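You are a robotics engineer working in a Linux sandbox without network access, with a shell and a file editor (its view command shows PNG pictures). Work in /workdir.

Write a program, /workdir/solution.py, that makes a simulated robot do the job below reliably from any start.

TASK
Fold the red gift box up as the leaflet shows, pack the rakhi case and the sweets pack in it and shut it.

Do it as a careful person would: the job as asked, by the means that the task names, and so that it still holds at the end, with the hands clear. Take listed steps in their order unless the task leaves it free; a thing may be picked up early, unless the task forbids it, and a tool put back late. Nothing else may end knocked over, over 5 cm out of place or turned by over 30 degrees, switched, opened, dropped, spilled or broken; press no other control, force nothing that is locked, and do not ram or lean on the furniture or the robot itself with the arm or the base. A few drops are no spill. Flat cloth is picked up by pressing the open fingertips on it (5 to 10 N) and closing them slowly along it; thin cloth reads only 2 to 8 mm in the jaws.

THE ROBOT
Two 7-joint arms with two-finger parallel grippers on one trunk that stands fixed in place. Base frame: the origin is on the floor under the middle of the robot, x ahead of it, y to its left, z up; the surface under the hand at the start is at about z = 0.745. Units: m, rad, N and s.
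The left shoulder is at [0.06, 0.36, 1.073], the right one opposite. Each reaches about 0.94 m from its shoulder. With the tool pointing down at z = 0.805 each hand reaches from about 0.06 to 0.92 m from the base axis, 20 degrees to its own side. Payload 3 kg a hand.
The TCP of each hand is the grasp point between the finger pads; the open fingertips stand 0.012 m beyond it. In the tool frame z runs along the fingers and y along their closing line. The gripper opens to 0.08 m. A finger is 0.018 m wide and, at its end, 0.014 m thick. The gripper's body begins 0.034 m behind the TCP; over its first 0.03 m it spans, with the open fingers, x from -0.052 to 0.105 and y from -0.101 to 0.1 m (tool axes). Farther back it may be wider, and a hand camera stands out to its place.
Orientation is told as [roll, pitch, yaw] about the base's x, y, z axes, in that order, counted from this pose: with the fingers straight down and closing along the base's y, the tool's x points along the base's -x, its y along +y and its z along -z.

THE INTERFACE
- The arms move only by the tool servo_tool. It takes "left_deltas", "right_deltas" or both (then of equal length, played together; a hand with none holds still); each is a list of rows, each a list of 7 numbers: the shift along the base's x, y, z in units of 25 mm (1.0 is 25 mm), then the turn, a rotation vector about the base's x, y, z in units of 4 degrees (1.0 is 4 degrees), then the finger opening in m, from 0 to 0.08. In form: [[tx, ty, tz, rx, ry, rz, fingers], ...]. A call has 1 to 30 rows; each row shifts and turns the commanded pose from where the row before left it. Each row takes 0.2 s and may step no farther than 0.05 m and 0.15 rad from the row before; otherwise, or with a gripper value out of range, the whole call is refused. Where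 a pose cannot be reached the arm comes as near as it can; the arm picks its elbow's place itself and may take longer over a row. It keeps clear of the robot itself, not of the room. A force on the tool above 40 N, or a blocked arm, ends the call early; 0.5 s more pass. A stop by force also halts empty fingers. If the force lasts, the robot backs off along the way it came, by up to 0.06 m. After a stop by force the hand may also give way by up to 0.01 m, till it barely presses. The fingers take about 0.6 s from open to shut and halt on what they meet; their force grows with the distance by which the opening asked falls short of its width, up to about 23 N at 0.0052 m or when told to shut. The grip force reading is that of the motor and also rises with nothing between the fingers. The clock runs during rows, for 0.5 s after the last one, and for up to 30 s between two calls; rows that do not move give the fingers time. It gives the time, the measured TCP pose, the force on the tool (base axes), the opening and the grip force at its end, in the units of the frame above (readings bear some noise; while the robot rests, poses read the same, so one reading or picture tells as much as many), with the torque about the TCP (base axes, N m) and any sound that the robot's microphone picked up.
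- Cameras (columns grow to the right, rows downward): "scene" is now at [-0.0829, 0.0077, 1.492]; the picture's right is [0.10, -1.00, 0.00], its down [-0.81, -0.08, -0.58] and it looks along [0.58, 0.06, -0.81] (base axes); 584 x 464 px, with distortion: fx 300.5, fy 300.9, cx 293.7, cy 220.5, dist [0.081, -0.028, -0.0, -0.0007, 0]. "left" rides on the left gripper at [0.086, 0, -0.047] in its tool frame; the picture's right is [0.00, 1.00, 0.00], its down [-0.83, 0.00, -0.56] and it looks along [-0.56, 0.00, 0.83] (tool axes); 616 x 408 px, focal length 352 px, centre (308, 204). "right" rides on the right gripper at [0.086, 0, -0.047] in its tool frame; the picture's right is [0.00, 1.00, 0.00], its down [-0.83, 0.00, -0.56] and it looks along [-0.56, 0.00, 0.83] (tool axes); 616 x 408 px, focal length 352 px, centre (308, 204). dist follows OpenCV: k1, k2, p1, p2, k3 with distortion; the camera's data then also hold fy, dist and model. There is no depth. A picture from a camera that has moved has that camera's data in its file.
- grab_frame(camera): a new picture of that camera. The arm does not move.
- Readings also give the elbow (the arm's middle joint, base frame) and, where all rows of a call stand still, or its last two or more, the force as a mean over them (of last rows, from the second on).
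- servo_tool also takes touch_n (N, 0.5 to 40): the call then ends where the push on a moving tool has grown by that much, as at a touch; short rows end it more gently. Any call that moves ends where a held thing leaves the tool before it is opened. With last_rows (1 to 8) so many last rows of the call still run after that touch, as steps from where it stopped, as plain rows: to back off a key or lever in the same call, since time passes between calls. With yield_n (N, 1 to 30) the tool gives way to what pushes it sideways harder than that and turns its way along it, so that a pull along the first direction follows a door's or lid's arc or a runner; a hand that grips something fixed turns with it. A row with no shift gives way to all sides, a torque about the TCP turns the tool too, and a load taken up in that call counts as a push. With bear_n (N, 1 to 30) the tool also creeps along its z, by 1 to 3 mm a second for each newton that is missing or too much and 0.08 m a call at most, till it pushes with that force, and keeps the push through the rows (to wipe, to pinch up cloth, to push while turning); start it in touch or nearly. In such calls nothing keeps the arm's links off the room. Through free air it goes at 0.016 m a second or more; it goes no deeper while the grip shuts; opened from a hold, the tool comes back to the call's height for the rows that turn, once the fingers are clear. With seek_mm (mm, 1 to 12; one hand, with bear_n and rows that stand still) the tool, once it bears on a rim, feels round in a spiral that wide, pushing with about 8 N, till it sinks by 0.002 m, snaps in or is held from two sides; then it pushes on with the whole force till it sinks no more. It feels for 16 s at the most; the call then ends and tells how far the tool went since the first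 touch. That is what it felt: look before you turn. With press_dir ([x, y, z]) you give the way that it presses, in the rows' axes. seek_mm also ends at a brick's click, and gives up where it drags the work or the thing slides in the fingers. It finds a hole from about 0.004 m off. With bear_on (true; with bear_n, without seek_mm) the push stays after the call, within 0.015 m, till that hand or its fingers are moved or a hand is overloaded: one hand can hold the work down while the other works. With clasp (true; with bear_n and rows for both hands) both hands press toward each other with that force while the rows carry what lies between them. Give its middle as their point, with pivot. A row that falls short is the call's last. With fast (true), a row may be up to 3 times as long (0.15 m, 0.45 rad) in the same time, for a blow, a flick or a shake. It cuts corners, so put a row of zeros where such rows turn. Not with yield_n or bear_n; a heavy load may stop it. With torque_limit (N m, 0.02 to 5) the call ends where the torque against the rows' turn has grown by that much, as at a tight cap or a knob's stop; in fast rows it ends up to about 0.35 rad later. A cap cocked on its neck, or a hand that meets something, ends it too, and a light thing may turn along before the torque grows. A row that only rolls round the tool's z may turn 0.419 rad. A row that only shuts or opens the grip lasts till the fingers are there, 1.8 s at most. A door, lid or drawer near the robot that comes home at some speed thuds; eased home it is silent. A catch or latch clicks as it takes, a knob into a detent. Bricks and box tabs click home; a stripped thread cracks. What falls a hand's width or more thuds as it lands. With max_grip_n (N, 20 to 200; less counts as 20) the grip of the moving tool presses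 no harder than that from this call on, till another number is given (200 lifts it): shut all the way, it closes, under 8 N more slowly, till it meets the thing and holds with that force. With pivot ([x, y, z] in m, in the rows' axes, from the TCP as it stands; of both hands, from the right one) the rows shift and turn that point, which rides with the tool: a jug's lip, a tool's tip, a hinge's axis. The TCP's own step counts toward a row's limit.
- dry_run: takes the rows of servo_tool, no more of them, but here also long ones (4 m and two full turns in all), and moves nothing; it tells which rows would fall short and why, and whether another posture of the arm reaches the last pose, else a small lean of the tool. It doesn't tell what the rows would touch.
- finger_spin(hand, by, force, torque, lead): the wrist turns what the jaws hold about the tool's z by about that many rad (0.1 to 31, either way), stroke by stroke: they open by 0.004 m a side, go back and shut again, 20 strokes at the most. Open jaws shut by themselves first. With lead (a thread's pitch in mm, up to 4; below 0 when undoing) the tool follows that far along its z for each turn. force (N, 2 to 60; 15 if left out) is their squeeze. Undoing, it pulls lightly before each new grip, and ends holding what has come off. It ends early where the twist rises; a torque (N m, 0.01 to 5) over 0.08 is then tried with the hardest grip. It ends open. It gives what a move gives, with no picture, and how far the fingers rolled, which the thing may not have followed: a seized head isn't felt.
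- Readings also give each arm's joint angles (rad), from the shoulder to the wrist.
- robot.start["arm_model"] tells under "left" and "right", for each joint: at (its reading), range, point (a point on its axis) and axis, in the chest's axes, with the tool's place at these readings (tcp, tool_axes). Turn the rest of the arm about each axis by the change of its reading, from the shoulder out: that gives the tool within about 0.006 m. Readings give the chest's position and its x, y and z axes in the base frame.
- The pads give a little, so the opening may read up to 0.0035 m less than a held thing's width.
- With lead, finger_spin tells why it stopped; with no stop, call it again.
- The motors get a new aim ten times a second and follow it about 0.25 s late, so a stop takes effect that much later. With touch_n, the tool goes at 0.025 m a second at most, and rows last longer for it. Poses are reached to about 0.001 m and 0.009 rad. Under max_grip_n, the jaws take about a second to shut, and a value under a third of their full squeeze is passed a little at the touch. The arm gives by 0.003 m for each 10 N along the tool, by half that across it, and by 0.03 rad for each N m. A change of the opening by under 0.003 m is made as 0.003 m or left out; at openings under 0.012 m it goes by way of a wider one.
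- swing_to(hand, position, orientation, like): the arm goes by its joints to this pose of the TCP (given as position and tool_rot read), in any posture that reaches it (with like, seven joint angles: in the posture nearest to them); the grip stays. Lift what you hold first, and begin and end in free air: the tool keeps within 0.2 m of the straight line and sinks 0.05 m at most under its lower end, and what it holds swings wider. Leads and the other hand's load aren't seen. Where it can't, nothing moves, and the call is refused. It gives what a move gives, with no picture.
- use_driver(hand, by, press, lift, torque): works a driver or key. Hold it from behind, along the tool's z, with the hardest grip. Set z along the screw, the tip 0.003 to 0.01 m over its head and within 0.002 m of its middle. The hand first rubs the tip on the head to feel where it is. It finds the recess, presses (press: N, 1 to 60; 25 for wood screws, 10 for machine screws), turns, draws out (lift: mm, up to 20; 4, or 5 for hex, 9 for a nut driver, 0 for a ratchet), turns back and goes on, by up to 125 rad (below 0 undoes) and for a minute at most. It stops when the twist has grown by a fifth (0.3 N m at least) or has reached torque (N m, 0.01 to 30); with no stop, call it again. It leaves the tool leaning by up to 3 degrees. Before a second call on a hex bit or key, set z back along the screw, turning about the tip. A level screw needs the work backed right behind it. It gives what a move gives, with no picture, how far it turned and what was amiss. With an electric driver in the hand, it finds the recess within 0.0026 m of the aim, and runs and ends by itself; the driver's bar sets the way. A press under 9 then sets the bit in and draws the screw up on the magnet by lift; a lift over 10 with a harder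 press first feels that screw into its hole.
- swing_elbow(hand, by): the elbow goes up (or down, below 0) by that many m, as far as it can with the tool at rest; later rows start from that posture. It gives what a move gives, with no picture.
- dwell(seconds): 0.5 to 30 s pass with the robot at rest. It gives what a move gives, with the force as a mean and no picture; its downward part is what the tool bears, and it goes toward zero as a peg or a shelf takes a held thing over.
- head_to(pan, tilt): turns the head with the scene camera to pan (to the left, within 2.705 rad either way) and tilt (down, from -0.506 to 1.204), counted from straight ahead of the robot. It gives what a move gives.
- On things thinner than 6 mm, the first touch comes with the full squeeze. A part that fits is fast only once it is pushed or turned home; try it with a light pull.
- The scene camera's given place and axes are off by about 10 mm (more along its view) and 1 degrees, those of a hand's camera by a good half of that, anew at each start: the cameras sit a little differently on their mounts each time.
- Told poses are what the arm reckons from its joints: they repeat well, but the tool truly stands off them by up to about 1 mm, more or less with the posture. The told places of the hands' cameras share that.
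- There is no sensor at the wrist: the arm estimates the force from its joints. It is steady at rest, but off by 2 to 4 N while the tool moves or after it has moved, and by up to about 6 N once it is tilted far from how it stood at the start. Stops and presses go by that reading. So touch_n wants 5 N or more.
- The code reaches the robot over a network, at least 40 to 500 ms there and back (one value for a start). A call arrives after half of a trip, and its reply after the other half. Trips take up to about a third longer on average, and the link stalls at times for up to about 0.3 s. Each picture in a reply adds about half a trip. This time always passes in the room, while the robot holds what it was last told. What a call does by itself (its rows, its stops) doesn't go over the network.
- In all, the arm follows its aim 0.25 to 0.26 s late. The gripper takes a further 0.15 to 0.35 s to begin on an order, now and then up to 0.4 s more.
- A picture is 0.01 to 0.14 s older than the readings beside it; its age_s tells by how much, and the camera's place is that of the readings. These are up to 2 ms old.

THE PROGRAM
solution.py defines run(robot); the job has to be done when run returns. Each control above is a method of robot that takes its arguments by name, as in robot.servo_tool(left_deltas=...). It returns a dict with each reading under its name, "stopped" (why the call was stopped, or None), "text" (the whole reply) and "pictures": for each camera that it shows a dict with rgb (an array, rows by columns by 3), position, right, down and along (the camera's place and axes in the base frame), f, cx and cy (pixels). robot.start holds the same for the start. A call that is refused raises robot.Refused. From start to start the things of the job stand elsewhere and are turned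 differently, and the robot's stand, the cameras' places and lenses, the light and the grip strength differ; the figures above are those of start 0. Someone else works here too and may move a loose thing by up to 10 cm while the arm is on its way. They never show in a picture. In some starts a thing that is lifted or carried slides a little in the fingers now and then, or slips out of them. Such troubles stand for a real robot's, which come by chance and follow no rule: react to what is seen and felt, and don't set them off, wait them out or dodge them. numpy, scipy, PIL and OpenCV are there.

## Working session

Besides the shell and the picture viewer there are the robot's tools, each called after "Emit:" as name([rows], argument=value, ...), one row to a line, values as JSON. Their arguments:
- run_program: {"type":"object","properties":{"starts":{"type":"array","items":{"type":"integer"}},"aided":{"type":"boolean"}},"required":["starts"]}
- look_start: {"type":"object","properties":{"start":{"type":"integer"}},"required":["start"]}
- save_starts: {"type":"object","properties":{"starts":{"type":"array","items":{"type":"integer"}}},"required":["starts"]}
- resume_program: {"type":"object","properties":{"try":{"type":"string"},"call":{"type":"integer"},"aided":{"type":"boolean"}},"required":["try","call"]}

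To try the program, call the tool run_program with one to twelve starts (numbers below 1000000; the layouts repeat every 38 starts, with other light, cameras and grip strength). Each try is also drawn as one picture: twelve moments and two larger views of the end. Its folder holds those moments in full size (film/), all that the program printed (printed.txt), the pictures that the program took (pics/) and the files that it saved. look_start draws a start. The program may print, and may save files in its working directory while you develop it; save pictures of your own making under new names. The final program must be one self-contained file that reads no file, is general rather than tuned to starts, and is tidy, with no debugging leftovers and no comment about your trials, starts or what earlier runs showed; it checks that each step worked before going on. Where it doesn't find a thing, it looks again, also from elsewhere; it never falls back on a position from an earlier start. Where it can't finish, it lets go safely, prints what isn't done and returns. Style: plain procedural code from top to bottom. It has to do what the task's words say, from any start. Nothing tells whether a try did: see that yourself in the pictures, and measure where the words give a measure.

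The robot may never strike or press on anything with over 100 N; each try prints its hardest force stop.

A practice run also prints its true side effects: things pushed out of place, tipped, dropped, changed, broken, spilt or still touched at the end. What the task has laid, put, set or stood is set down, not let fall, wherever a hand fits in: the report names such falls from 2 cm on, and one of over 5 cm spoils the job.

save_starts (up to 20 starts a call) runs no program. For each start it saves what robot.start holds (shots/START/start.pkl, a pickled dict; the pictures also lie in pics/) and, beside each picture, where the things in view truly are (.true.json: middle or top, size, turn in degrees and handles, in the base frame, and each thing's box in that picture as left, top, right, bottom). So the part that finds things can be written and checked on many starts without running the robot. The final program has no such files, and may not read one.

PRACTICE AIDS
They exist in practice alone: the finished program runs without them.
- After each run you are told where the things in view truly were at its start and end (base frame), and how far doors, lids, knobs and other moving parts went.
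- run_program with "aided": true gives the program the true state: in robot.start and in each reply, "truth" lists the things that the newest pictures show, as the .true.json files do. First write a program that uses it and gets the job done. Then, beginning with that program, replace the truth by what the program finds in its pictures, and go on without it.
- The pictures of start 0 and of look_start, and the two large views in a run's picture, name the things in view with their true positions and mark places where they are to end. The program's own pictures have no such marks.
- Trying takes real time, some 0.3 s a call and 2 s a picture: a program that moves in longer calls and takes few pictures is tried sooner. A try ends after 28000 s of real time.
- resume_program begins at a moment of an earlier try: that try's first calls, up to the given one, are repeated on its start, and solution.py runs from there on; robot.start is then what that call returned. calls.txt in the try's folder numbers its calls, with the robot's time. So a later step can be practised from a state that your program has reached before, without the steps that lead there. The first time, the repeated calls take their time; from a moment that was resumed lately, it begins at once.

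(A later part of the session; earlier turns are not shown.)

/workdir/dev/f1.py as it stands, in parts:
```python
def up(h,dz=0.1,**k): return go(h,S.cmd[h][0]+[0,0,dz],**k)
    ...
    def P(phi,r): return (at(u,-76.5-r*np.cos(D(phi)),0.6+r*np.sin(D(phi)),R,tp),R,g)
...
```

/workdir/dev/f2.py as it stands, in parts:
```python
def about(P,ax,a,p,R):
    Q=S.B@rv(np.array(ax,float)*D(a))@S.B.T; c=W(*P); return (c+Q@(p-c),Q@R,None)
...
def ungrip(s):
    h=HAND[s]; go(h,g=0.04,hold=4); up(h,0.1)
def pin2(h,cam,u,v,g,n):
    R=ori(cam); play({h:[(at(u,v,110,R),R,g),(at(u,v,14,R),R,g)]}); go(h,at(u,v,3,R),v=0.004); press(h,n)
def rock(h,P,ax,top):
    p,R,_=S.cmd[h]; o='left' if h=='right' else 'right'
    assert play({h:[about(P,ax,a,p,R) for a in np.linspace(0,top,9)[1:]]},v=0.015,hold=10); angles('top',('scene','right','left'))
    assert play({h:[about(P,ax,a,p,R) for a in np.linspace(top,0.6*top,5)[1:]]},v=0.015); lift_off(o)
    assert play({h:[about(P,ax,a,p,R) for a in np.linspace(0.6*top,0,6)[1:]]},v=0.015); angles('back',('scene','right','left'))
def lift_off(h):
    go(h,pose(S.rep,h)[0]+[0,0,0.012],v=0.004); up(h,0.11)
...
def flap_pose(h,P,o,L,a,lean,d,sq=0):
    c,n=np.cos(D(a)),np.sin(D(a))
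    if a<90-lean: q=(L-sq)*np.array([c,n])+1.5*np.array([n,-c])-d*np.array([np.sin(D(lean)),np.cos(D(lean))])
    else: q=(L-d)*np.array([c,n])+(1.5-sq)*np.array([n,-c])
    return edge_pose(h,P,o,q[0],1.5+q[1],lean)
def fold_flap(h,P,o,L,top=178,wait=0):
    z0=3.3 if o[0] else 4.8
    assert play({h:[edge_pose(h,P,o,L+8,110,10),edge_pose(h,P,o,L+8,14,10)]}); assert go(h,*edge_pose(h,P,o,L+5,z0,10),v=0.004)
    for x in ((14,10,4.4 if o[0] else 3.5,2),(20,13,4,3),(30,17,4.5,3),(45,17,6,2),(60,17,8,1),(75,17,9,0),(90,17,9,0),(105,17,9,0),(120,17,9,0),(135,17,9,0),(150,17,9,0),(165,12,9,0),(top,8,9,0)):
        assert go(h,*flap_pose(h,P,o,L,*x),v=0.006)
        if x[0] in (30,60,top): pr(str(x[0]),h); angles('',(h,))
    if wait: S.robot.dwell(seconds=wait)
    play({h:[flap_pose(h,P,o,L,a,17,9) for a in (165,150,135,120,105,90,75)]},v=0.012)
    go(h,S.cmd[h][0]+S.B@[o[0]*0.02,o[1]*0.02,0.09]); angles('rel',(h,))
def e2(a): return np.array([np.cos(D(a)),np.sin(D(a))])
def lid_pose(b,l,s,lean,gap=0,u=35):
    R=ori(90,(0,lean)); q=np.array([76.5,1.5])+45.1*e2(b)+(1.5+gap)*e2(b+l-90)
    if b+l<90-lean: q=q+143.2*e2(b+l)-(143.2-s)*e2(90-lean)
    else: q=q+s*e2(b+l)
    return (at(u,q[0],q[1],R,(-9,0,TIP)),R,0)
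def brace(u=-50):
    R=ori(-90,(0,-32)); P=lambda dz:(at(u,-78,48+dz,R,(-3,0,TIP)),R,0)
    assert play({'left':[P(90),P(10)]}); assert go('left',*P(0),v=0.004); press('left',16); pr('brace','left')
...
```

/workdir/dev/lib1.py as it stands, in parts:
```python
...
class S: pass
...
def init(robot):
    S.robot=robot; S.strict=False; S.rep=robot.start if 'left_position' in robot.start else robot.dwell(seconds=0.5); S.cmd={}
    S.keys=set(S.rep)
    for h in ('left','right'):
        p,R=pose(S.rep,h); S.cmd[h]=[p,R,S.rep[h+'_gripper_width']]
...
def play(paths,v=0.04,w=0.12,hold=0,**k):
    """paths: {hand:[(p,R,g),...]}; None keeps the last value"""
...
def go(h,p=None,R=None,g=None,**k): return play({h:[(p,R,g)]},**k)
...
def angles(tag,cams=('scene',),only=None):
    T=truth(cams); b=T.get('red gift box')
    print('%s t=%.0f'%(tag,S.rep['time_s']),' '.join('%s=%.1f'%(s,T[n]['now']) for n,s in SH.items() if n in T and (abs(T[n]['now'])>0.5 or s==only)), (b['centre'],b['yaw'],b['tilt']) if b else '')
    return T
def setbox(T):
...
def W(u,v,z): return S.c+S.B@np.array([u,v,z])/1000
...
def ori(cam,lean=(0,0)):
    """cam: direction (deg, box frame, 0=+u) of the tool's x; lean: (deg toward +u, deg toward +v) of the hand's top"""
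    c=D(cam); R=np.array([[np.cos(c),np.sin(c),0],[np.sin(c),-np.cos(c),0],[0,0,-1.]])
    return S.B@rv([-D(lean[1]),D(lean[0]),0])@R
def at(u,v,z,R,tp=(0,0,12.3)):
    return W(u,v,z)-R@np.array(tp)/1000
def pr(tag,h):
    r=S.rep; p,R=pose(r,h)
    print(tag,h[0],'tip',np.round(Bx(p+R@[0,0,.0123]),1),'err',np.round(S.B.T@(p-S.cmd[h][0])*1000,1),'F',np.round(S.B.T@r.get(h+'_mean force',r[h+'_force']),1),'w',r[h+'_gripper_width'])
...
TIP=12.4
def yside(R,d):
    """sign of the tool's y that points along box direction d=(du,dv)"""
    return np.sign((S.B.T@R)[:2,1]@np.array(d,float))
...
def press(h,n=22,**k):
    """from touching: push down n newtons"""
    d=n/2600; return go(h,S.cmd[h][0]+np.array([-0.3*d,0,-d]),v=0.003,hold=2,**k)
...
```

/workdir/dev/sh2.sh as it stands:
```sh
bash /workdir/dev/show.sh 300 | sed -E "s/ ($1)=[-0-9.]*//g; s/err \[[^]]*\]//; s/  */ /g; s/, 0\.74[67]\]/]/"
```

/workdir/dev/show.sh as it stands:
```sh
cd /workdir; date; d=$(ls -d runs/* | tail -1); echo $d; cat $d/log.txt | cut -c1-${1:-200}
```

Emit:
resume_program(try="039_start14", call=460, aided=true)

```text
start 14: the program ran to its end; ended at 660 s after 67 calls; force stops 0; side effects: none; picture: runs/040_start14/film.png
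truly, at the start (base frame, m): red gift box middle [0.475, -0.02, 0.746], turned -89.0 degrees; rakhi case middle [0.553, 0.188, 0.754], turned -168.0 degrees; red gift box inside top [0.477, -0.02, 0.748], turned -89.0 degrees; sweets pack middle [0.553, -0.249, 0.754], turned 146.0 degrees; red gift box right back ear middle [0.576, -0.123, 0.746], turned to 0.0 degrees (shut 90.0, open 0.0); red gift box right side middle [0.477, -0.125, 0.746], turned to 0.0 degrees (shut 90.0, open 0.0); red gift box right lid wing middle [0.673, -0.111, 0.746], turned to 0.0 degrees (shut 90.0, open 0.0); red gift box right front ear middle [0.375, -0.126, 0.746], turned to -0.0 degrees (shut 90.0, open 0.0); red gift box back wall middle [0.575, -0.019, 0.746], turned to -0.0 degrees (shut 90.0, open 0.0); orange t-shirt middle [0.721, 0.405, 0.777], its own corners (two of the hem, then the upper outer ends) [[0.642, 0.4, 0.746], [0.714, 0.408, 0.746], [0.77, 0.306, 0.746], [0.666, 0.482, 0.746]], the middle of its top edge [0.805, 0.382, 0.75], 20% lying open; red gift box left back ear middle [0.572, 0.085, 0.746], turned to 0.0 degrees (shut 90.0, open 0.0); red gift box left lid wing middle [0.67, 0.077, 0.746], turned to 0.0 degrees (shut 90.0, open 0.0); red gift box lid middle [0.669, -0.017, 0.746], turned to 0.0 degrees (shut 90.0, open 0.0); red gift box left side middle [0.474, 0.084, 0.746], turned to 0.0 degrees (shut 90.0, open 0.0); red gift box front wall middle [0.376, -0.022, 0.746], turned to -0.0 degrees (shut 90.0, open 0.0); red gift box wall top middle [0.35, -0.023, 0.746], turned to -0.0 degrees (shut 90.0, open 0.0)
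truly, at the end (base frame, m): red gift box middle [0.384, -0.036, 0.747], turned -96.0 degrees; rakhi case middle [0.553, 0.188, 0.754], turned -168.0 degrees; red gift box inside top [0.385, -0.036, 0.748], turned -96.0 degrees; sweets pack middle [0.553, -0.249, 0.754], turned 146.0 degrees; red gift box right lid wing middle [0.445, -0.12, 0.85], turned to 89.2 degrees (shut 90.0, open 0.0); red gift box left lid wing middle [0.462, 0.033, 0.85], turned to 88.5 degrees (shut 90.0, open 0.0); red gift box right side middle [0.375, -0.117, 0.769], turned to 89.8 degrees (shut 90.0, open 0.0); red gift box lid flap middle [0.438, -0.042, 0.912], turned to 103.3 degrees (shut 90.0, open 0.0); red gift box left side middle [0.393, 0.046, 0.769], turned to 89.7 degrees (shut 90.0, open 0.0); red gift box right back ear middle [0.452, -0.1, 0.769], turned to 86.8 degrees (shut 90.0, open 0.0); red gift box lid middle [0.471, -0.045, 0.851], turned to 52.2 degrees (shut 90.0, open 0.0); red gift box left back ear middle [0.464, 0.012, 0.769], turned to 86.7 degrees (shut 90.0, open 0.0); red gift box wall top middle [0.311, -0.027, 0.792], turned to 86.8 degrees (shut 90.0, open 0.0); red gift box back wall middle [0.474, -0.046, 0.764], turned to 51.6 degrees (shut 90.0, open 0.0); red gift box inner wall middle [0.314, -0.028, 0.77], turned to 92.2 degrees (shut 90.0, open 0.0); red gift box front wall middle [0.307, -0.027, 0.769], turned to 89.4 degrees (shut 90.0, open 0.0)
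truly, parts that move: red gift box right back ear turns from 90 (shut) to 0 (open) degrees: 0 at the start, 0 to 90.1 on the way, 86.8 at the end; red gift box right side turns from 90 (shut) to 0 (open) degrees: 0 at the start, 0 to 90.1 on the way, 89.8 at the end; red gift box right lid wing turns from 90 (shut) to 0 (open) degrees: 0 at the start, 0 to 89.2 on the way, 89.2 at the end; red gift box right front ear turns from 90 (shut) to 0 (open) degrees: -0 at the start, -0 to 90 on the way, 89.6 at the end; red gift box back wall turns from 90 (shut) to 0 (open) degrees: -0 at the start, -0 to 90.6 on the way, 51.6 at the end; red gift box left back ear turns from 90 (shut) to 0 (open) degrees: 0 at the start, 0 to 90.1 on the way, 86.7 at the end; red gift box left lid wing turns from 90 (shut) to 0 (open) degrees: 0 at the start, 0 to 88.5 on the way, 88.5 at the end; red gift box lid turns from 90 (shut) to 0 (open) degrees: 0 at the start, -0.3 to 93 on the way, 52.2 at the end
```

```bash
bash /workdir/dev/sh2.sh 'LS|RS|LFE|RFE|FW|WT|IW'; tail -2 /workdir/runs/040_start14/calls.txt
```

```text
Fri Jan 1 14:59:48 UTC 2027
runs/040_start14
start t=608 LBE=85.3 RBE=85.4 BW=38.1 LW=88.5 RW=89.2 FL=103.5 ([0.389, -0.023], -89.0, 0)
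brace l tip [-49.9 -81.8 44.6] F [-0.5 0.8 10.6] w 0.0
(38, 0) r tip [ 36.7 223.7 93.4] F [ 1. 0.5 -3.2] w 0.0
 t=623 LBE=85.3 RBE=85.4 BW=38.0 LW=88.5 RW=89.2 FL=103.5 ([0.389, -0.023], -89.0, 0)
(48, 5) r tip [ 36.7 192. 125.9] F [ 2.3 2. -3. ] w 0.0
 t=625 LBE=86.7 RBE=86.7 BW=50.7 LID=0.9 LW=88.5 RW=89.2 FL=103.5 ([0.389, -0.023], -89.0, 0)
(58, 10) r tip [ 37. 156.1 148.2] F [ 2. 1.9 -2.3] w 0.0
 t=628 LBE=87.6 RBE=87.7 BW=62.7 LID=2.5 LW=88.5 RW=89.2 FL=103.5 ([0.389, -0.023], -89.0, 0)
(66, 14) r tip [ 37. 125.3 155.8] F [ 2.4 2.2 -2.3] w 0.0
 t=630 LBE=88.3 RBE=88.3 BW=72.3 LID=4.0 LW=88.5 RW=89.2 FL=103.5 ([0.389, -0.023], -89.0, 1)
(74, 19) r tip [ 36.8 91.9 157.3] F [ 0.7 1.1 -3.8] w 0.0
 t=632 LBE=89.0 RBE=89.0 BW=82.3 LID=5.5 LW=88.5 RW=89.2 FL=103.5 ([0.389, -0.023, 0.748], -89.0, 1)
(82, 24) r tip [ 37.1 61.1 151.3] F [ 0.9 0.9 -3.2] w 0.0
 t=634 LBE=90.0 RBE=90.0 BW=90.5 LID=9.9 LW=88.5 RW=89.2 FL=103.5 ([0.389, -0.023, 0.749], -89.0, 2)
(88, 26) r tip [ 36.4 52.9 119.2] F [ 1. 1.8 -1.1] w 0.0
 t=636 LBE=90.1 RBE=90.1 BW=90.6 LID=19.4 LW=88.5 RW=89.2 FL=103.5 ([0.389, -0.023, 0.75], -90.0, 3)
(90, 30) r tip [36.9 55.5 93.5] F [ 1.5 2.4 -1.1] w 0.0
 t=638 LBE=90.1 RBE=90.1 BW=90.6 LID=28.8 LW=88.5 RW=89.2 FL=103.5 ([0.389, -0.023], -90.0, 0)
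(90, 38) r tip [36.9 49.3 88.9] F [ 3. 3.7 -2.3] w 0.0
 t=639 LBE=90.1 RBE=90.1 BW=90.6 LID=36.3 LW=88.5 RW=89.2 FL=103.5 ([0.389, -0.023], -90.0, 0)
(90, 46) r tip [37. 43. 84.] F [ 2.5 5.2 -2.5] w 0.0
 t=640 LBE=90.1 RBE=90.1 BW=90.6 LID=44.7 LW=88.5 RW=89.2 FL=103.5 ([0.389, -0.023], -90.0, 0)
(90, 54) r tip [37. 37.7 78.4] F [ 0.3 4. -2.6] w 0.0
 t=642 LBE=90.1 RBE=90.1 BW=90.6 LID=52.8 LW=88.5 RW=89.2 FL=103.5 ([0.388, -0.023], -90.0, 0)
(90, 62) r tip [37.1 33.8 72.2] F [ 2.9 2. -2. ] w 0.0
 t=643 LBE=90.0 RBE=90.0 BW=90.6 LID=60.8 LW=88.5 RW=89.2 FL=103.5 ([0.388, -0.023], -90.0, 0)
(90, 70) r tip [36.9 30.2 65.8] F [ 0.9 0.9 -1.1] w 0.0
 t=644 LBE=90.0 RBE=90.0 BW=90.5 LID=69.1 LW=88.5 RW=89.2 FL=103.5 ([0.388, -0.023], -90.0, 0)
(90, 78) r tip [37.1 27.7 58.5] F [ 1.3 2.5 -0.2] w 0.0
 t=646 LBE=90.0 RBE=90.0 BW=90.5 LID=77.5 LW=88.5 RW=89.2 FL=103.4 ([0.388, -0.023], -90.0, 0)
(90, 84) r tip [36.4 26.2 51.6] F [0.9 0.2 2.3] w 0.0
 t=648 LBE=90.0 RBE=90.0 BW=90.5 LID=85.3 LW=88.5 RW=89.2 FL=103.4 ([0.388, -0.023], -90.0, 0)
(90, 90) r tip [36. 26.3 46.5] F [-0.1 1.5 -0.8] w 0.0
 t=649 LBE=89.6 RBE=89.6 BW=90.0 LID=92.4 LW=88.5 RW=89.2 FL=103.3 ([0.388, -0.023], -90.0, 0)
(90, 94) r tip [36. 26.4 45.6] F [ 2.5 1.4 10. ] w 0.0
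 t=650 LBE=89.6 RBE=89.6 BW=90.1 LID=93.0 LW=88.5 RW=89.2 FL=103.7 ([0.388, -0.023], -90.0, 0)
rel t=652 LBE=89.7 RBE=89.7 BW=90.2 LID=86.1 LW=88.5 RW=89.2 FL=103.4 ([0.388, -0.023], -90.0, 0)
rel t=653 LBE=87.9 RBE=87.9 BW=65.9 LID=59.7 LW=88.5 RW=89.2 FL=103.3 ([0.388, -0.023], -90.0, 0)
end t=660 LBE=86.7 RBE=86.8 BW=51.6 LID=52.2 LW=88.5 RW=89.2 FL=103.3 ([0.384, -0.036], -96.0, 0)
526 659.7 s servo_tool
527 659.8 s grab_frame
```

```bash
cd /workdir/dev; cat >> f2.py <<'EOF'
def tilt():
    h='right'; R=ori(0); play({h:[(at(40,-73.2,120,R),R,0.04),(at(40,-73.2,60,R),R,0.04)]}); assert go(h,at(40,-73.2,9,R),v=0.008); go(h,g=0,hold=5); p,R,_=S.cmd[h]
    assert play({h:[about((0,76.5,1.5),(-1,0,0),x,p,R) for x in np.linspace(0,88,12)[1:]]},v=0.015,hold=10)
    assert play({h:[about((0,76.5,1.5),(-1,0,0),x,p,R) for x in np.linspace(80,0,11)]},v=0.015,hold=2); ungrip(1); go(h,W(220,100,200)); setbox(angles('rest',('scene',)))
def shut(log=(78,84,90,94,98)):
    h='right'
    p,R,_=lid_pose(38,0,123,30,22)
    assert play({h:[(W(200,250,200),ori(90),0),(p+[0,0,0.07],R,0),(p,R,0)]})
    go('left',W(-150,-100,170),ori(-90)); brace()
    for x in ((38,0,123,30),(48,5,123,30),(58,10,123,30),(66,14,120,30),(74,19,118,32),(82,24,115,35),(88,26,85,35),(90,30,60,35),(90,38,60,33),(90,46,60,30),(90,54,60,26),(90,62,60,20),(90,70,60,14),(90,78,60,8),(90,84,60,3),(90,90,60,0),(90,94,60,0),(90,98,60,0)):
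        ok=go(h,*lid_pose(*x),v=0.008,hold=1)
        if x[1] in log: pr(str(x[:2]),h); angles('',(h,'left'))
        if not ok: return
    up(h,0.015,v=0.004); angles('rel',(h,'left')); up(h,0.1); angles('rel',(h,'left'))
EOF
cat > e22.py <<'EOF'
def run(robot):
    init(robot)
    setbox(angles('pull',('scene',)))
    go('right',W(170,280,150))
    pin2('left',180,-50,175,0.07,26); fold_flap('right',(50,264.8),(0,1),35.7,wait=6); lift_off('left'); play({'right':[(W(200,100,170),ori(0),0)],'left':[(W(-200,100,170),ori(180),0)]}); setbox(angles('FL',('scene',)))
    tilt(); shut()
EOF
cat lib1.py f1.py f2.py e22.py > ../solution.py
```

```text
(no output)
```

Emit:
resume_program(try="037_start14", call=396, aided=true)

```text
start 14: the program ran to its end; ended at 612 s after 80 calls; force stops 0; side effects: none; picture: runs/041_start14/film.png
truly, at the start (base frame, m): red gift box middle [0.475, -0.02, 0.746], turned -89.0 degrees; rakhi case middle [0.553, 0.188, 0.754], turned -168.0 degrees; red gift box inside top [0.477, -0.02, 0.748], turned -89.0 degrees; sweets pack middle [0.553, -0.249, 0.754], turned 146.0 degrees; red gift box right back ear middle [0.576, -0.123, 0.746], turned to 0.0 degrees (shut 90.0, open 0.0); red gift box right side middle [0.477, -0.125, 0.746], turned to 0.0 degrees (shut 90.0, open 0.0); red gift box right lid wing middle [0.673, -0.111, 0.746], turned to 0.0 degrees (shut 90.0, open 0.0); red gift box right front ear middle [0.375, -0.126, 0.746], turned to -0.0 degrees (shut 90.0, open 0.0); red gift box back wall middle [0.575, -0.019, 0.746], turned to -0.0 degrees (shut 90.0, open 0.0); orange t-shirt middle [0.721, 0.405, 0.777], its own corners (two of the hem, then the upper outer ends) [[0.642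, 0.4, 0.746], [0.714, 0.408, 0.746], [0.77, 0.306, 0.746], [0.666, 0.482, 0.746]], the middle of its top edge [0.805, 0.382, 0.75], 20% lying open; red gift box left back ear middle [0.572, 0.085, 0.746], turned to 0.0 degrees (shut 90.0, open 0.0); red gift box left lid wing middle [0.67, 0.077, 0.746], turned to 0.0 degrees (shut 90.0, open 0.0); red gift box lid middle [0.669, -0.017, 0.746], turned to 0.0 degrees (shut 90.0, open 0.0); red gift box left side middle [0.474, 0.084, 0.746], turned to 0.0 degrees (shut 90.0, open 0.0); red gift box front wall middle [0.376, -0.022, 0.746], turned to -0.0 degrees (shut 90.0, open 0.0); red gift box wall top middle [0.35, -0.023, 0.746], turned to -0.0 degrees (shut 90.0, open 0.0)
truly, at the end (base frame, m): red gift box middle [0.361, -0.016, 0.746], turned -89.0 degrees; rakhi case middle [0.553, 0.188, 0.754], turned -168.0 degrees; red gift box inside top [0.363, -0.016, 0.748], turned -89.0 degrees; sweets pack middle [0.553, -0.249, 0.754], turned 146.0 degrees; red gift box left front ear middle [0.287, 0.035, 0.769], turned to 89.6 degrees (shut 90.0, open 0.0); red gift box wall top middle [0.288, -0.018, 0.792], turned to 87.9 degrees (shut 90.0, open 0.0); red gift box inner wall middle [0.291, -0.018, 0.77], turned to 91.2 degrees (shut 90.0, open 0.0); red gift box front wall middle [0.284, -0.018, 0.769], turned to 89.4 degrees (shut 90.0, open 0.0); red gift box left side middle [0.36, 0.065, 0.769], turned to 89.7 degrees (shut 90.0, open 0.0); red gift box right front ear middle [0.289, -0.071, 0.769], turned to 89.6 degrees (shut 90.0, open 0.0); red gift box left back ear middle [0.436, 0.041, 0.769], turned to 84.1 degrees (shut 90.0, open 0.0); red gift box right side middle [0.363, -0.098, 0.769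], turned to 89.8 degrees (shut 90.0, open 0.0); red gift box right back ear middle [0.438, -0.071, 0.769], turned to 84.2 degrees (shut 90.0, open 0.0); red gift box right lid wing middle [0.535, -0.091, 0.821], turned to 89.2 degrees (shut 90.0, open 0.0); red gift box back wall middle [0.457, -0.015, 0.758], turned to 30.3 degrees (shut 90.0, open 0.0); red gift box lid middle [0.539, -0.013, 0.804], turned to -1.1 degrees (shut 90.0, open 0.0)
truly, parts that move: red gift box right back ear turns from 90 (shut) to 0 (open) degrees: 0 at the start, 0 to 89.2 on the way, 84.2 at the end; red gift box right side turns from 90 (shut) to 0 (open) degrees: 0 at the start, 0 to 90.1 on the way, 89.8 at the end; red gift box right lid wing turns from 90 (shut) to 0 (open) degrees: 0 at the start, 0 to 89.2 on the way, 89.2 at the end; red gift box right front ear turns from 90 (shut) to 0 (open) degrees: -0 at the start, -0 to 89.6 on the way, 89.6 at the end; red gift box back wall turns from 90 (shut) to 0 (open) degrees: -0 at the start, -0.1 to 85.3 on the way, 30.3 at the end; red gift box left back ear turns from 90 (shut) to 0 (open) degrees: 0 at the start, 0 to 89.2 on the way, 84.1 at the end; red gift box left lid wing turns from 90 (shut) to 0 (open) degrees: 0 at the start, 0 to 88.5 on the way, 88.5 at the end; red gift box lid turns from 90 (shut) to 0 (open) degrees: 0 at the start, -1.1 to 0.1 on the way, -1.1 at the end
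```

```bash
bash /workdir/dev/sh2.sh 'LS|RS|LFE|RFE|FW|WT|IW|LBE|RBE'; tail -2 /workdir/runs/041_start14/calls.txt
```

```text
Fri Jan 1 15:18:52 UTC 2027
runs/041_start14
pull t=504 LW=88.5 RW=89.2 FL=13.0 ([0.391, -0.024], -89.0, 0)
30 r tip [ 50.4 307.2 9.7] F [ 3. 6.9 -3.5] w 0.0
 t=517 LW=88.5 RW=89.2 FL=26.8 ([0.39, -0.023], -90.0, 0)
60 r tip [ 50.6 296.9 22.3] F [0.8 9.6 1.5] w 0.0
 t=519 LW=88.5 RW=89.2 FL=53.3 ([0.39, -0.023], -90.0, 0)
178 r tip [ 48.7 251.4 4.7] F [ 1.4 -1.2 4.8] w 0.0
 t=528 LW=88.5 RW=89.2 FL=171.8 ([0.39, -0.023], -90.0, 0)
rel t=538 LW=88.5 RW=89.2 FL=101.9 ([0.39, -0.023], -90.0, 0)
FL t=544 LW=88.5 RW=89.2 FL=101.9 ([0.389, -0.024], -89.0, 0)
rest t=570 BW=34.3 LW=88.5 RW=89.2 FL=101.7 ([0.39, -0.023], -89.0, 0)
brace l tip [-48.9 -82. 40.4] F [-0.1 0.7 3.6] w 0.0
(90, 78) r tip [33.9 27.2 57.5] F [-0.1 1.5 -0.2] w 0.0
 t=604 BW=30.3 LID=-1.1 RW=89.2 ([0.361, -0.016], -89.0, 0)
(90, 84) r tip [34.6 25.9 51.9] F [ 0.9 -0.1 -4.4] w 0.0
 t=605 BW=30.3 LID=-1.1 LW=88.5 RW=89.2 ([0.361, -0.016], -89.0, 0)
(90, 90) r tip [33.8 25.9 46. ] F [ 0. 2.4 -2.8] w 0.0
 t=606 BW=30.3 LID=-1.1 LW=88.5 RW=89.2 FL=101.5 ([0.361, -0.016], -89.0, 0)
(90, 94) r tip [34. 25.5 41.8] F [ 1. 2.1 -2.5] w 0.0
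 t=607 BW=30.3 LID=-1.1 LW=88.5 RW=89.2 FL=101.5 ([0.361, -0.016], -89.0, 0)
(90, 98) r tip [33.9 25.5 37.5] F [-0.5 2. -0.7] w 0.0
 t=609 BW=30.3 LID=-1.1 LW=88.5 RW=89.2 FL=101.5 ([0.361, -0.016], -89.0, 0)
rel t=610 BW=30.3 LID=-1.1 LW=88.5 RW=89.2 ([0.361, -0.016], -89.0, 0)
rel t=612 BW=30.3 LID=-1.1 RW=89.2 ([0.361, -0.016], -89.0, 0)
475 611.8 s grab_frame
476 612.0 s grab_frame
```

```bash
cd /workdir/dev; python3 - <<'EOF'
s=open('f2.py').read()
s=s.replace("p,R,_=lid_pose(38,0,123,30,22)\n    assert play({h:[(W(200,250,200),ori(90),0),(p+[0,0,0.07],R,0),(p,R,0)]})","p,R,_=lid_pose(30,0,123,30,0); p=p+S.B@[0,0.03,0]\n    assert play({h:[(W(200,250,200),ori(90),0),(p+[0,0,0.1],R,0),(p,R,0)]})")
s=s.replace("for x in ((38,0,123,30),","for x in ((30,0,123,30),(38,0,123,30),")
s=s.replace("(150,17,9,0),(165,12,9,0),(top,8,9,0))","(150,17,9,0),(min(top-1,165),12,9,0),(top,8,9,0))").replace("for a in (165,150,135,120,105,90,75)]},v=0.012)\n    go(h,S.cmd[h][0]+S.B@[o[0]","for a in (150,135,120,105,90,75)]},v=0.012)\n    go(h,S.cmd[h][0]+S.B@[o[0]")
open('f2.py','w').write(s)
EOF
sed -i 's/wait=6/top=162,wait=10/' e22.py; cat lib1.py f1.py f2.py e22.py > ../solution.py
```

```text
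(no output)
```

Emit:
resume_program(try="037_start14", call=396, aided=true)

```text
start 14: the program ran to its end; ended at 610 s after 69 calls; force stops 1, the hardest at 44 N; side effects: post box lid is still touched; picture: runs/042_start14/film.png
truly, at the start (base frame, m): red gift box middle [0.475, -0.02, 0.746], turned -89.0 degrees; rakhi case middle [0.553, 0.188, 0.754], turned -168.0 degrees; red gift box inside top [0.477, -0.02, 0.748], turned -89.0 degrees; sweets pack middle [0.553, -0.249, 0.754], turned 146.0 degrees; red gift box right back ear middle [0.576, -0.123, 0.746], turned to 0.0 degrees (shut 90.0, open 0.0); red gift box right side middle [0.477, -0.125, 0.746], turned to 0.0 degrees (shut 90.0, open 0.0); red gift box right lid wing middle [0.673, -0.111, 0.746], turned to 0.0 degrees (shut 90.0, open 0.0); red gift box right front ear middle [0.375, -0.126, 0.746], turned to -0.0 degrees (shut 90.0, open 0.0); red gift box back wall middle [0.575, -0.019, 0.746], turned to -0.0 degrees (shut 90.0, open 0.0); orange t-shirt middle [0.721, 0.405, 0.777], its own corners (two of the hem, then the upper outer ends) [[0.642, 0.4, 0.746], [0.714, 0.408, 0.746], [0.77, 0.306, 0.746], [0.666, 0.482, 0.746]], the middle of its top edge [0.805, 0.382, 0.75], 20% lying open; red gift box left back ear middle [0.572, 0.085, 0.746], turned to 0.0 degrees (shut 90.0, open 0.0); red gift box left lid wing middle [0.67, 0.077, 0.746], turned to 0.0 degrees (shut 90.0, open 0.0); red gift box lid middle [0.669, -0.017, 0.746], turned to 0.0 degrees (shut 90.0, open 0.0); red gift box left side middle [0.474, 0.084, 0.746], turned to 0.0 degrees (shut 90.0, open 0.0); red gift box front wall middle [0.376, -0.022, 0.746], turned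 to -0.0 degrees (shut 90.0, open 0.0); red gift box wall top middle [0.35, -0.023, 0.746], turned to -0.0 degrees (shut 90.0, open 0.0)
truly, at the end (base frame, m): red gift box middle [0.39, -0.024, 0.746], turned -90.0 degrees; rakhi case middle [0.553, 0.188, 0.754], turned -168.0 degrees; red gift box lid middle [0.398, -0.024, 0.808], turned to 77.5 degrees (shut 90.0, open 0.0); red gift box wall top middle [0.317, -0.024, 0.792], turned to 88.1 degrees (shut 90.0, open 0.0); red gift box lid flap middle [0.326, -0.024, 0.807], turned to 94.6 degrees (shut 90.0, open 0.0); red gift box right lid wing middle [0.392, -0.101, 0.792], turned to 89.2 degrees (shut 90.0, open 0.0); red gift box front wall middle [0.314, -0.024, 0.769], turned to 89.3 degrees (shut 90.0, open 0.0); red gift box right back ear middle [0.464, -0.08, 0.769], turned to 89.5 degrees (shut 90.0, open 0.0); red gift box back wall middle [0.468, -0.024, 0.769], turned to 88.8 degrees (shut 90.0, open 0.0); red gift box right side middle [0.391, -0.105, 0.769], turned to 89.8 degrees (shut 90.0, open 0.0); red gift box left lid wing middle [0.391, 0.054, 0.793], turned to 88.5 degrees (shut 90.0, open 0.0); red gift box left side middle [0.39, 0.058, 0.769], turned to 89.7 degrees (shut 90.0, open 0.0)
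truly, parts that move: red gift box right back ear turns from 90 (shut) to 0 (open) degrees: 0 at the start, 0 to 90.1 on the way, 89.5 at the end; red gift box right side turns from 90 (shut) to 0 (open) degrees: 0 at the start, 0 to 90.1 on the way, 89.8 at the end; red gift box right lid wing turns from 90 (shut) to 0 (open) degrees: 0 at the start, 0 to 89.2 on the way, 89.2 at the end; red gift box right front ear turns from 90 (shut) to 0 (open) degrees: -0 at the start, -0 to -0 on the way, -0 at the end; red gift box back wall turns from 90 (shut) to 0 (open) degrees: -0 at the start, -0.1 to 90.6 on the way, 88.8 at the end; red gift box left back ear turns from 90 (shut) to 0 (open) degrees: 0 at the start, 0 to 90.1 on the way, 89.5 at the end; red gift box left lid wing turns from 90 (shut) to 0 (open) degrees: 0 at the start, 0 to 88.5 on the way, 88.5 at the end; red gift box lid turns from 90 (shut) to 0 (open) degrees: 0 at the start, -0.3 to 77.6 on the way, 77.5 at the end
```

```bash
bash /workdir/dev/sh2.sh 'LS|RS|LFE|RFE|FW|WT|IW|LBE|RBE'; tail -2 /workdir/runs/042_start14/calls.txt
```

```text
Fri Jan 1 15:27:25 UTC 2027
runs/042_start14
pull t=504 LW=88.5 RW=89.2 FL=13.0 ([0.391, -0.024], -89.0, 0)
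30 r tip [ 50.4 307.2 9.7] F [ 3. 6.9 -3.5] w 0.0
 t=517 LW=88.5 RW=89.2 FL=26.8 ([0.39, -0.023], -90.0, 0)
60 r tip [ 50.6 296.9 22.3] F [0.8 9.6 1.5] w 0.0
 t=519 LW=88.5 RW=89.2 FL=53.3 ([0.39, -0.023], -90.0, 0)
162 r tip [ 48.8 253.5 11.2] F [1.1 1.6 2.4] w 0.0
 t=527 LW=88.5 RW=89.2 FL=156.3 ([0.39, -0.023], -90.0, 0)
rel t=541 LW=88.5 RW=89.2 FL=93.8 ([0.39, -0.023], -90.0, 0)
FL t=547 LW=88.5 RW=89.2 FL=93.8 ([0.389, -0.024], -89.0, 0)
rest t=572 BW=34.3 LW=88.5 RW=89.2 FL=93.7 ([0.39, -0.022], -89.0, 0)
brace l tip [-49.9 -82.6 44. ] F [-0.8 -0.2 14. ] w 0.0
(90, 78) r tip [34.9 28.1 61.3] F [2.9 3. 8.8] w 0.0
 t=607 BW=90.5 LID=74.8 LW=88.5 RW=89.2 FL=94.2 ([0.389, -0.023], -90.0, 0)
(90, 84) r tip [34.6 28.3 61.8] F [ 4.4 2.7 25.2] w 0.0
 t=608 BW=89.9 LID=75.5 LW=88.5 RW=89.2 FL=93.3 ([0.389, -0.023], -90.0, 0)
STOP stopped in row 2 (right hand): the force on the tool passed its limit at 44 N (the readings are from after the stop); the commanded pose is now the measured one
(90, 90) r tip [34.1 29.8 61.5] F [ 0.2 -0.5 0.3] w 0.0071
 t=610 BW=88.9 LID=77.5 LW=88.5 RW=89.2 FL=94.6 ([0.39, -0.024], -90.0, 0)
464 609.8 s grab_frame
465 609.9 s grab_frame
```

```bash
cd /workdir/dev; cat > e25.py <<'EOF'
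def run(robot):
    init(robot)
    setbox(angles('start',('scene',)))
    R=ori(-90,(0,-32)); P=lambda v,z:(at(-50,v,z,R,(-9,0,TIP)),R,0)
    go('left',*P(-76,56),v=0.004)
    go('right',*lid_pose(90,79,60,8),v=0.004,hold=2); pr('','right'); angles('',('left','right'))
    for v in (-70,-68,-66,-64):
        go('left',*P(v,55),v=0.003,hold=1); pr('v%d'%v,'left'); angles('',('left','right'))
    go('right',*lid_pose(90,82,60,5),v=0.004,hold=1); angles('',('left','right'))
    go('left',*P(-85,60),v=0.006)
    for l in (86,90,94,98):
        go('right',*lid_pose(90,l,60,0),v=0.004,hold=2); pr('l%d'%l,'right'); angles('',('left','right'))
    up('right',0.015,v=0.004); angles('rel',('left','right')); up('right',0.1); angles('rel',('left','right'))
EOF
cat lib1.py f1.py f2.py e25.py > ../solution.py
```

```text
(no output)
```

Emit:
resume_program(try="042_start14", call=465, aided=true)

```text
start 14: the program ran to its end; ended at 631 s after 39 calls; force stops 1, the hardest at 44 N; side effects: post box lid is still touched; picture: runs/043_start14/film.png
truly, at the start (base frame, m): red gift box middle [0.475, -0.02, 0.746], turned -89.0 degrees; rakhi case middle [0.553, 0.188, 0.754], turned -168.0 degrees; red gift box inside top [0.477, -0.02, 0.748], turned -89.0 degrees; sweets pack middle [0.553, -0.249, 0.754], turned 146.0 degrees; red gift box right back ear middle [0.576, -0.123, 0.746], turned to 0.0 degrees (shut 90.0, open 0.0); red gift box right side middle [0.477, -0.125, 0.746], turned to 0.0 degrees (shut 90.0, open 0.0); red gift box right lid wing middle [0.673, -0.111, 0.746], turned to 0.0 degrees (shut 90.0, open 0.0); red gift box right front ear middle [0.375, -0.126, 0.746], turned to -0.0 degrees (shut 90.0, open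 0.0); red gift box back wall middle [0.575, -0.019, 0.746], turned to -0.0 degrees (shut 90.0, open 0.0); orange t-shirt middle [0.721, 0.405, 0.777], its own corners (two of the hem, then the upper outer ends) [[0.642, 0.4, 0.746], [0.714, 0.408, 0.746], [0.77, 0.306, 0.746], [0.666, 0.482, 0.746]], the middle of its top edge [0.805, 0.382, 0.75], 20% lying open; red gift box left back ear middle [0.572, 0.085, 0.746], turned to 0.0 degrees (shut 90.0, open 0.0); red gift box left lid wing middle [0.67, 0.077, 0.746], turned to 0.0 degrees (shut 90.0, open 0.0); red gift box lid middle [0.669, -0.017, 0.746], turned to 0.0 degrees (shut 90.0, open 0.0); red gift box left side middle [0.474, 0.084, 0.746], turned to 0.0 degrees (shut 90.0, open 0.0); red gift box front wall middle [0.376, -0.022, 0.746], turned to -0.0 degrees (shut 90.0, open 0.0); red gift box wall top middle [0.35, -0.023, 0.746], turned to -0.0 degrees (shut 90.0, open 0.0)
truly, at the end (base frame, m): red gift box middle [0.381, -0.026, 0.746], turned -93.0 degrees; rakhi case middle [0.553, 0.188, 0.754], turned -168.0 degrees; red gift box inside top [0.383, -0.026, 0.748], turned -93.0 degrees; sweets pack middle [0.553, -0.249, 0.754], turned 146.0 degrees; red gift box lid flap middle [0.387, -0.026, 0.897], turned to 92.2 degrees (shut 90.0, open 0.0); red gift box wall top middle [0.308, -0.022, 0.792], turned to 88.1 degrees (shut 90.0, open 0.0); red gift box front wall middle [0.304, -0.022, 0.769], turned to 89.3 degrees (shut 90.0, open 0.0); red gift box lid middle [0.44, -0.029, 0.847], turned to 59.9 degrees (shut 90.0, open 0.0); red gift box right lid wing middle [0.42, -0.105, 0.84], turned to 89.1 degrees (shut 90.0, open 0.0); red gift box left side middle [0.385, 0.056, 0.769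], turned to 89.7 degrees (shut 90.0, open 0.0); red gift box left lid wing middle [0.428, 0.049, 0.84], turned to 88.4 degrees (shut 90.0, open 0.0); red gift box right back ear middle [0.452, -0.086, 0.769], turned to 87.6 degrees (shut 90.0, open 0.0); red gift box right side middle [0.377, -0.107, 0.769], turned to 89.8 degrees (shut 90.0, open 0.0); red gift box back wall middle [0.468, -0.03, 0.767], turned to 62.5 degrees (shut 90.0, open 0.0); red gift box left back ear middle [0.458, 0.027, 0.769], turned to 87.6 degrees (shut 90.0, open 0.0)
truly, parts that move: red gift box right back ear turns from 90 (shut) to 0 (open) degrees: 0 at the start, 0 to 90.1 on the way, 87.6 at the end; red gift box right side turns from 90 (shut) to 0 (open) degrees: 0 at the start, 0 to 90.1 on the way, 89.8 at the end; red gift box right lid wing turns from 90 (shut) to 0 (open) degrees: 0 at the start, 0 to 89.2 on the way, 89.1 at the end; red gift box right front ear turns from 90 (shut) to 0 (open) degrees: -0 at the start, -0 to -0 on the way, -0 at the end; red gift box back wall turns from 90 (shut) to 0 (open) degrees: -0 at the start, -0.1 to 90.6 on the way, 62.5 at the end; red gift box left back ear turns from 90 (shut) to 0 (open) degrees: 0 at the start, 0 to 90.1 on the way, 87.6 at the end; red gift box left lid wing turns from 90 (shut) to 0 (open) degrees: 0 at the start, 0 to 88.5 on the way, 88.4 at the end; red gift box lid turns from 90 (shut) to 0 (open) degrees: 0 at the start, -0.3 to 95.3 on the way, 59.9 at the end
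```

```bash
bash /workdir/dev/sh2.sh 'LS|RS|LFE|RFE|FW|WT|IW|LBE|RBE'; tail -2 /workdir/runs/043_start14/calls.txt
```

```text
Fri Jan 1 15:31:39 UTC 2027
runs/043_start14
start t=610 BW=88.8 LID=77.5 LW=88.5 RW=89.2 FL=94.5 ([0.39, -0.024], -90.0, 0)
 r tip [35.4 27.7 58.5] F [ 0.8 1.8 -0.3] w 0.0
 t=613 BW=89.5 LID=78.8 LW=88.5 RW=89.2 FL=95.3 ([0.389, -0.026], -90.0, 0)
v-70 l tip [-50. -77.6 50. ] F [-0.1 -1.9 0.3] w 0.0
 t=614 BW=89.3 LID=79.0 LW=88.5 RW=89.2 FL=95.1 ([0.389, -0.026], -90.0, 0)
v-68 l tip [-50.1 -75.5 50. ] F [-0. -1.3 0.4] w 0.0
 t=616 BW=89.3 LID=78.9 LW=88.5 RW=89.1 FL=95.1 ([0.389, -0.026], -90.0, 0)
v-66 l tip [-50. -73.6 50.1] F [ 0.5 -2.1 0.7] w 0.0
 t=617 BW=89.3 LID=79.0 LW=88.5 RW=89.1 FL=96.2 ([0.39, -0.026], -91.0, 0)
v-64 l tip [-50.2 -71.5 50.3] F [ 0.2 -2.4 1.5] w 0.0
 t=618 BW=89.3 LID=79.1 LW=88.5 RW=89.1 FL=99.8 ([0.39, -0.026], -91.0, 0)
 t=619 BW=90.1 LID=80.8 LW=88.5 RW=89.1 FL=101.5 ([0.391, -0.026], -92.0, 0)
l86 r tip [35.1 26.5 52.7] F [0.2 1.1 0.4] w 0.0
 t=622 BW=89.8 LID=85.5 LW=88.5 RW=89.1 FL=93.8 ([0.391, -0.025], -92.0, 0)
l90 r tip [35. 26.4 48. ] F [0. 1.1 0.7] w 0.0
 t=624 BW=89.8 LID=90.1 RW=89.1 FL=93.7 ([0.391, -0.025], -92.0, 0)
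l94 r tip [35. 26.7 46.1] F [0.8 1.5 3.9] w 0.0
 t=626 BW=89.3 LID=93.4 RW=89.1 FL=93.2 ([0.391, -0.025], -92.0, 0)
l98 r tip [34.9 28.2 45.9] F [ 1.8 0.4 15.7] w 0.0
 t=627 BW=87.3 LID=95.3 RW=89.1 FL=90.8 ([0.391, -0.025], -92.0, 0)
rel t=629 BW=87.9 LID=85.1 LW=88.4 RW=89.1 FL=92.2 ([0.39, -0.025], -92.0, 0)
rel t=630 BW=62.5 LID=59.9 LW=88.4 RW=89.1 FL=92.2 ([0.381, -0.026], -93.0, 0)
503 630.4 s grab_frame
504 630.5 s grab_frame
```

```bash
cd /workdir/dev
python3 - <<'EOF'
s=open('f2.py').read()
s=s.replace("        assert go(h,*flap_pose(h,P,o,L,*x),v=0.006)","        if x[0]>top: continue\n        assert go(h,*flap_pose(h,P,o,L,*x),v=0.006)").replace("(min(top-1,165),12,9,0),(top,8,9,0)","(165,12,9,0),(top,8 if top>165 else 17,9,0)").replace("for a in (150,135,120,105,90,75)]},v=0.012)\n    go(h,S.cmd[h][0]+S.B@[o[0]","for a in np.linspace(top,0.42*top,7)[1:]]},v=0.012)\n    go(h,S.cmd[h][0]+S.B@[o[0]")
s+='''def lid2(b,l,s,lean,deep=0,u=15,g=0.06):
    R=ori(0,(0,lean)); q=np.array([76.5,1.5])+45.1*e2(b)+1.5*e2(b+l-90)
    if b+l<90-lean: q=q+143.2*e2(b+l)-(143.2-s)*e2(90-lean)
    else: q=q+s*e2(b+l)
    q=q-deep*e2(90-lean/2)
    return (at(u,q[0],q[1],R,(0,-(g*500+13.2)*yside(R,(0,1)),TIP)),R,g)
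def tuck_pose(l,f,r,gap=0,u=-20):
    R=ori(-90,(0,-38)); q=np.array([76.5,46.6])+143.2*e2(90+l)+r*e2(90+l+f)+(1.5+gap)*e2(l+f)
    return (at(u,q[0],q[1],R,(-9,0,TIP)),R,0)
def shut2():
    h='right'; L='left'
    def A(tag): pr(tag,h); pr('',L); angles('',(h,L))
    p,R,g=lid2(30,0,130,30); p=p+S.B@[0,0.03,0]
    assert play({h:[(W(200,250,220),ori(0),g),(p+[0,0,0.11],R,g),(p,R,g)]})
    go(L,W(-150,-100,170),ori(-90),0)
    R=ori(-90,(0,-38)); P=lambda dz:(at(-20,-78,48+dz,R,(-4,0,TIP)),R,0)
    assert play({L:[P(90),P(10)]}); assert go(L,*P(0),v=0.004); press(L,16)
    assert play({h:[lid2(*x) for x in ((30,0,130,30),(40,0,130,30),(52,1,130,30),(64,3,128,30),(76,5,126,32),(88,8,122,36),(90,18,108,40),(90,28,90,40),(90,36,80,40),(90,46,80,36))]},v=0.008,hold=1); A('46')
    assert play({L:[P(3),(at(-20,-125,70,R,(-9,0,TIP)),R,0)]},v=0.01)
    assert play({h:[lid2(*x) for x in ((90,54,80,32),(90,62,80,27),(90,68,80,22),(90,72,80,18))]},v=0.008,hold=1); A('72')
    assert go(h,*lid2(90,72,80,18,6),v=0.003,hold=1); A('pin')
    assert go(L,*tuck_pose(72,55,27,6),v=0.01)
    for f in (65,80,95,106):
        assert go(L,*tuck_pose(72,f,27),v=0.004,hold=1); A('f%d'%f)
    for l,r in ((75,22),(78,15)):
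        assert play({h:[lid2(90,l,80,90-l,6)],L:[tuck_pose(l,106,r)]},v=0.003,hold=1); A('l%d'%l)
    go(L,S.cmd[L][0]+S.B@[0,-0.04,0.01],v=0.006); A('off')
    assert play({h:[lid2(90,l,80,90-l,6) for l in (82,86,90,93)]},v=0.004,hold=2); A('home')
    S.robot.dwell(seconds=10)
    up(h,0.015,v=0.003); angles('rel',(h,L)); up(h,0.1); angles('rel',(h,L))
    for i in range(3): S.rep=S.robot.dwell(seconds=20); angles('wait',(h,L))
'''
open('f2.py','w').write(s)
EOF
sed -i 's/top=162,wait=10/top=115,wait=8/; s/shut()/shut2()/' e22.py; cat lib1.py f1.py f2.py e22.py > ../solution.py
```

```text
(no output)
```

Emit:
resume_program(try="037_start14", call=396, aided=true)

```text
start 14: the program crashed; ended at 570 s after 38 calls; force stops 0; side effects: none; picture: runs/044_start14/film.png
truly, at the start (base frame, m): red gift box middle [0.475, -0.02, 0.746], turned -89.0 degrees; rakhi case middle [0.553, 0.188, 0.754], turned -168.0 degrees; red gift box inside top [0.477, -0.02, 0.748], turned -89.0 degrees; sweets pack middle [0.553, -0.249, 0.754], turned 146.0 degrees; red gift box right back ear middle [0.576, -0.123, 0.746], turned to 0.0 degrees (shut 90.0, open 0.0); red gift box right side middle [0.477, -0.125, 0.746], turned to 0.0 degrees (shut 90.0, open 0.0); red gift box right lid wing middle [0.673, -0.111, 0.746], turned to 0.0 degrees (shut 90.0, open 0.0); red gift box right front ear middle [0.375, -0.126, 0.746], turned to -0.0 degrees (shut 90.0, open 0.0); red gift box back wall middle [0.575, -0.019, 0.746], turned to -0.0 degrees (shut 90.0, open 0.0); orange t-shirt middle [0.721, 0.405, 0.777], its own corners (two of the hem, then the upper outer ends) [[0.642, 0.4, 0.746], [0.714, 0.408, 0.746], [0.77, 0.306, 0.746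], [0.666, 0.482, 0.746]], the middle of its top edge [0.805, 0.382, 0.75], 20% lying open; red gift box left back ear middle [0.572, 0.085, 0.746], turned to 0.0 degrees (shut 90.0, open 0.0); red gift box left lid wing middle [0.67, 0.077, 0.746], turned to 0.0 degrees (shut 90.0, open 0.0); red gift box lid middle [0.669, -0.017, 0.746], turned to 0.0 degrees (shut 90.0, open 0.0); red gift box left side middle [0.474, 0.084, 0.746], turned to 0.0 degrees (shut 90.0, open 0.0); red gift box front wall middle [0.376, -0.022, 0.746], turned to -0.0 degrees (shut 90.0, open 0.0); red gift box wall top middle [0.35, -0.023, 0.746], turned to -0.0 degrees (shut 90.0, open 0.0)
truly, at the end (base frame, m): red gift box middle [0.389, -0.023, 0.746], turned -90.0 degrees; rakhi case middle [0.553, 0.188, 0.754], turned -168.0 degrees; red gift box inside top [0.391, -0.023, 0.748], turned -90.0 degrees; sweets pack middle [0.553, -0.249, 0.754], turned 146.0 degrees; red gift box lid flap middle [0.621, -0.021, 0.868], turned to 62.2 degrees (shut 90.0, open 0.0); red gift box left lid wing middle [0.556, 0.056, 0.827], turned to 88.5 degrees (shut 90.0, open 0.0); red gift box lid middle [0.563, -0.022, 0.811], turned to -0.5 degrees (shut 90.0, open 0.0); red gift box right lid wing middle [0.557, -0.099, 0.827], turned to 89.2 degrees (shut 90.0, open 0.0); red gift box left back ear middle [0.464, 0.034, 0.769], turned to 84.7 degrees (shut 90.0, open 0.0); red gift box left side middle [0.389, 0.058, 0.769], turned to 89.7 degrees (shut 90.0, open 0.0); red gift box back wall middle [0.485, -0.022, 0.759], turned to 33.8 degrees (shut 90.0, open 0.0); gift box leaflet middle [0.943, -0.082, 0.878], turned -96.0 degrees; red gift box left front ear middle [0.315, 0.029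, 0.769], turned to 89.6 degrees (shut 90.0, open 0.0); red gift box right back ear middle [0.465, -0.079, 0.769], turned to 84.8 degrees (shut 90.0, open 0.0); red gift box wall top middle [0.316, -0.024, 0.792], turned to 87.5 degrees (shut 90.0, open 0.0); red gift box inner wall middle [0.32, -0.024, 0.77], turned to 91.6 degrees (shut 90.0, open 0.0)
truly, parts that move: red gift box right back ear turns from 90 (shut) to 0 (open) degrees: 0 at the start, 0 to 89.2 on the way, 84.8 at the end; red gift box right side turns from 90 (shut) to 0 (open) degrees: 0 at the start, 0 to 90.1 on the way, 89.8 at the end; red gift box right lid wing turns from 90 (shut) to 0 (open) degrees: 0 at the start, 0 to 89.2 on the way, 89.2 at the end; red gift box right front ear turns from 90 (shut) to 0 (open) degrees: -0 at the start, -0 to -0 on the way, -0 at the end; red gift box back wall turns from 90 (shut) to 0 (open) degrees: -0 at the start, -0.1 to 85.2 on the way, 33.8 at the end; red gift box left back ear turns from 90 (shut) to 0 (open) degrees: 0 at the start, 0 to 89.2 on the way, 84.7 at the end; red gift box left lid wing turns from 90 (shut) to 0 (open) degrees: 0 at the start, 0 to 88.5 on the way, 88.5 at the end; red gift box lid turns from 90 (shut) to 0 (open) degrees: 0 at the start, -0.5 to 0.1 on the way, -0.5 at the end
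Traceback (most recent call last):
  File "solution.py", line 280, in run
    tilt(); shut2()
            ~~~~~^^
  File "solution.py", line 257, in shut2
    assert play({h:[(W(200,250,220),ori(0),g),(p+[0,0,0.11],R,g),(p,R,g)]})
           ~~~~^^^^^^^^^^^^^^^^^^^^^^^^^^^^^^^^^^^^^^^^^^^^^^^^^^^^^^^^^^^^
AssertionError
```

```bash
bash /workdir/dev/sh2.sh 'LS|RS|LFE|RFE|FW|WT|IW|LBE|RBE|LW|RW' | tail -n +10; tail -2 /workdir/runs/044_start14/calls.txt
```

```text
rel t=535 FL=62.4 ([0.39, -0.023], -90.0, 0)
FL t=541 FL=62.4 ([0.389, -0.024], -89.0, 0)
rest t=567 BW=33.8 FL=62.2 ([0.389, -0.023], -90.0, 0)
NOTE right hand out of reach, approached as far as the arm can: row 9 (row 9: the arm is stretched; short by 0.011 m and 0.035 rad)
433 567.1 s grab_frame
434 570.1 s servo_tool
```

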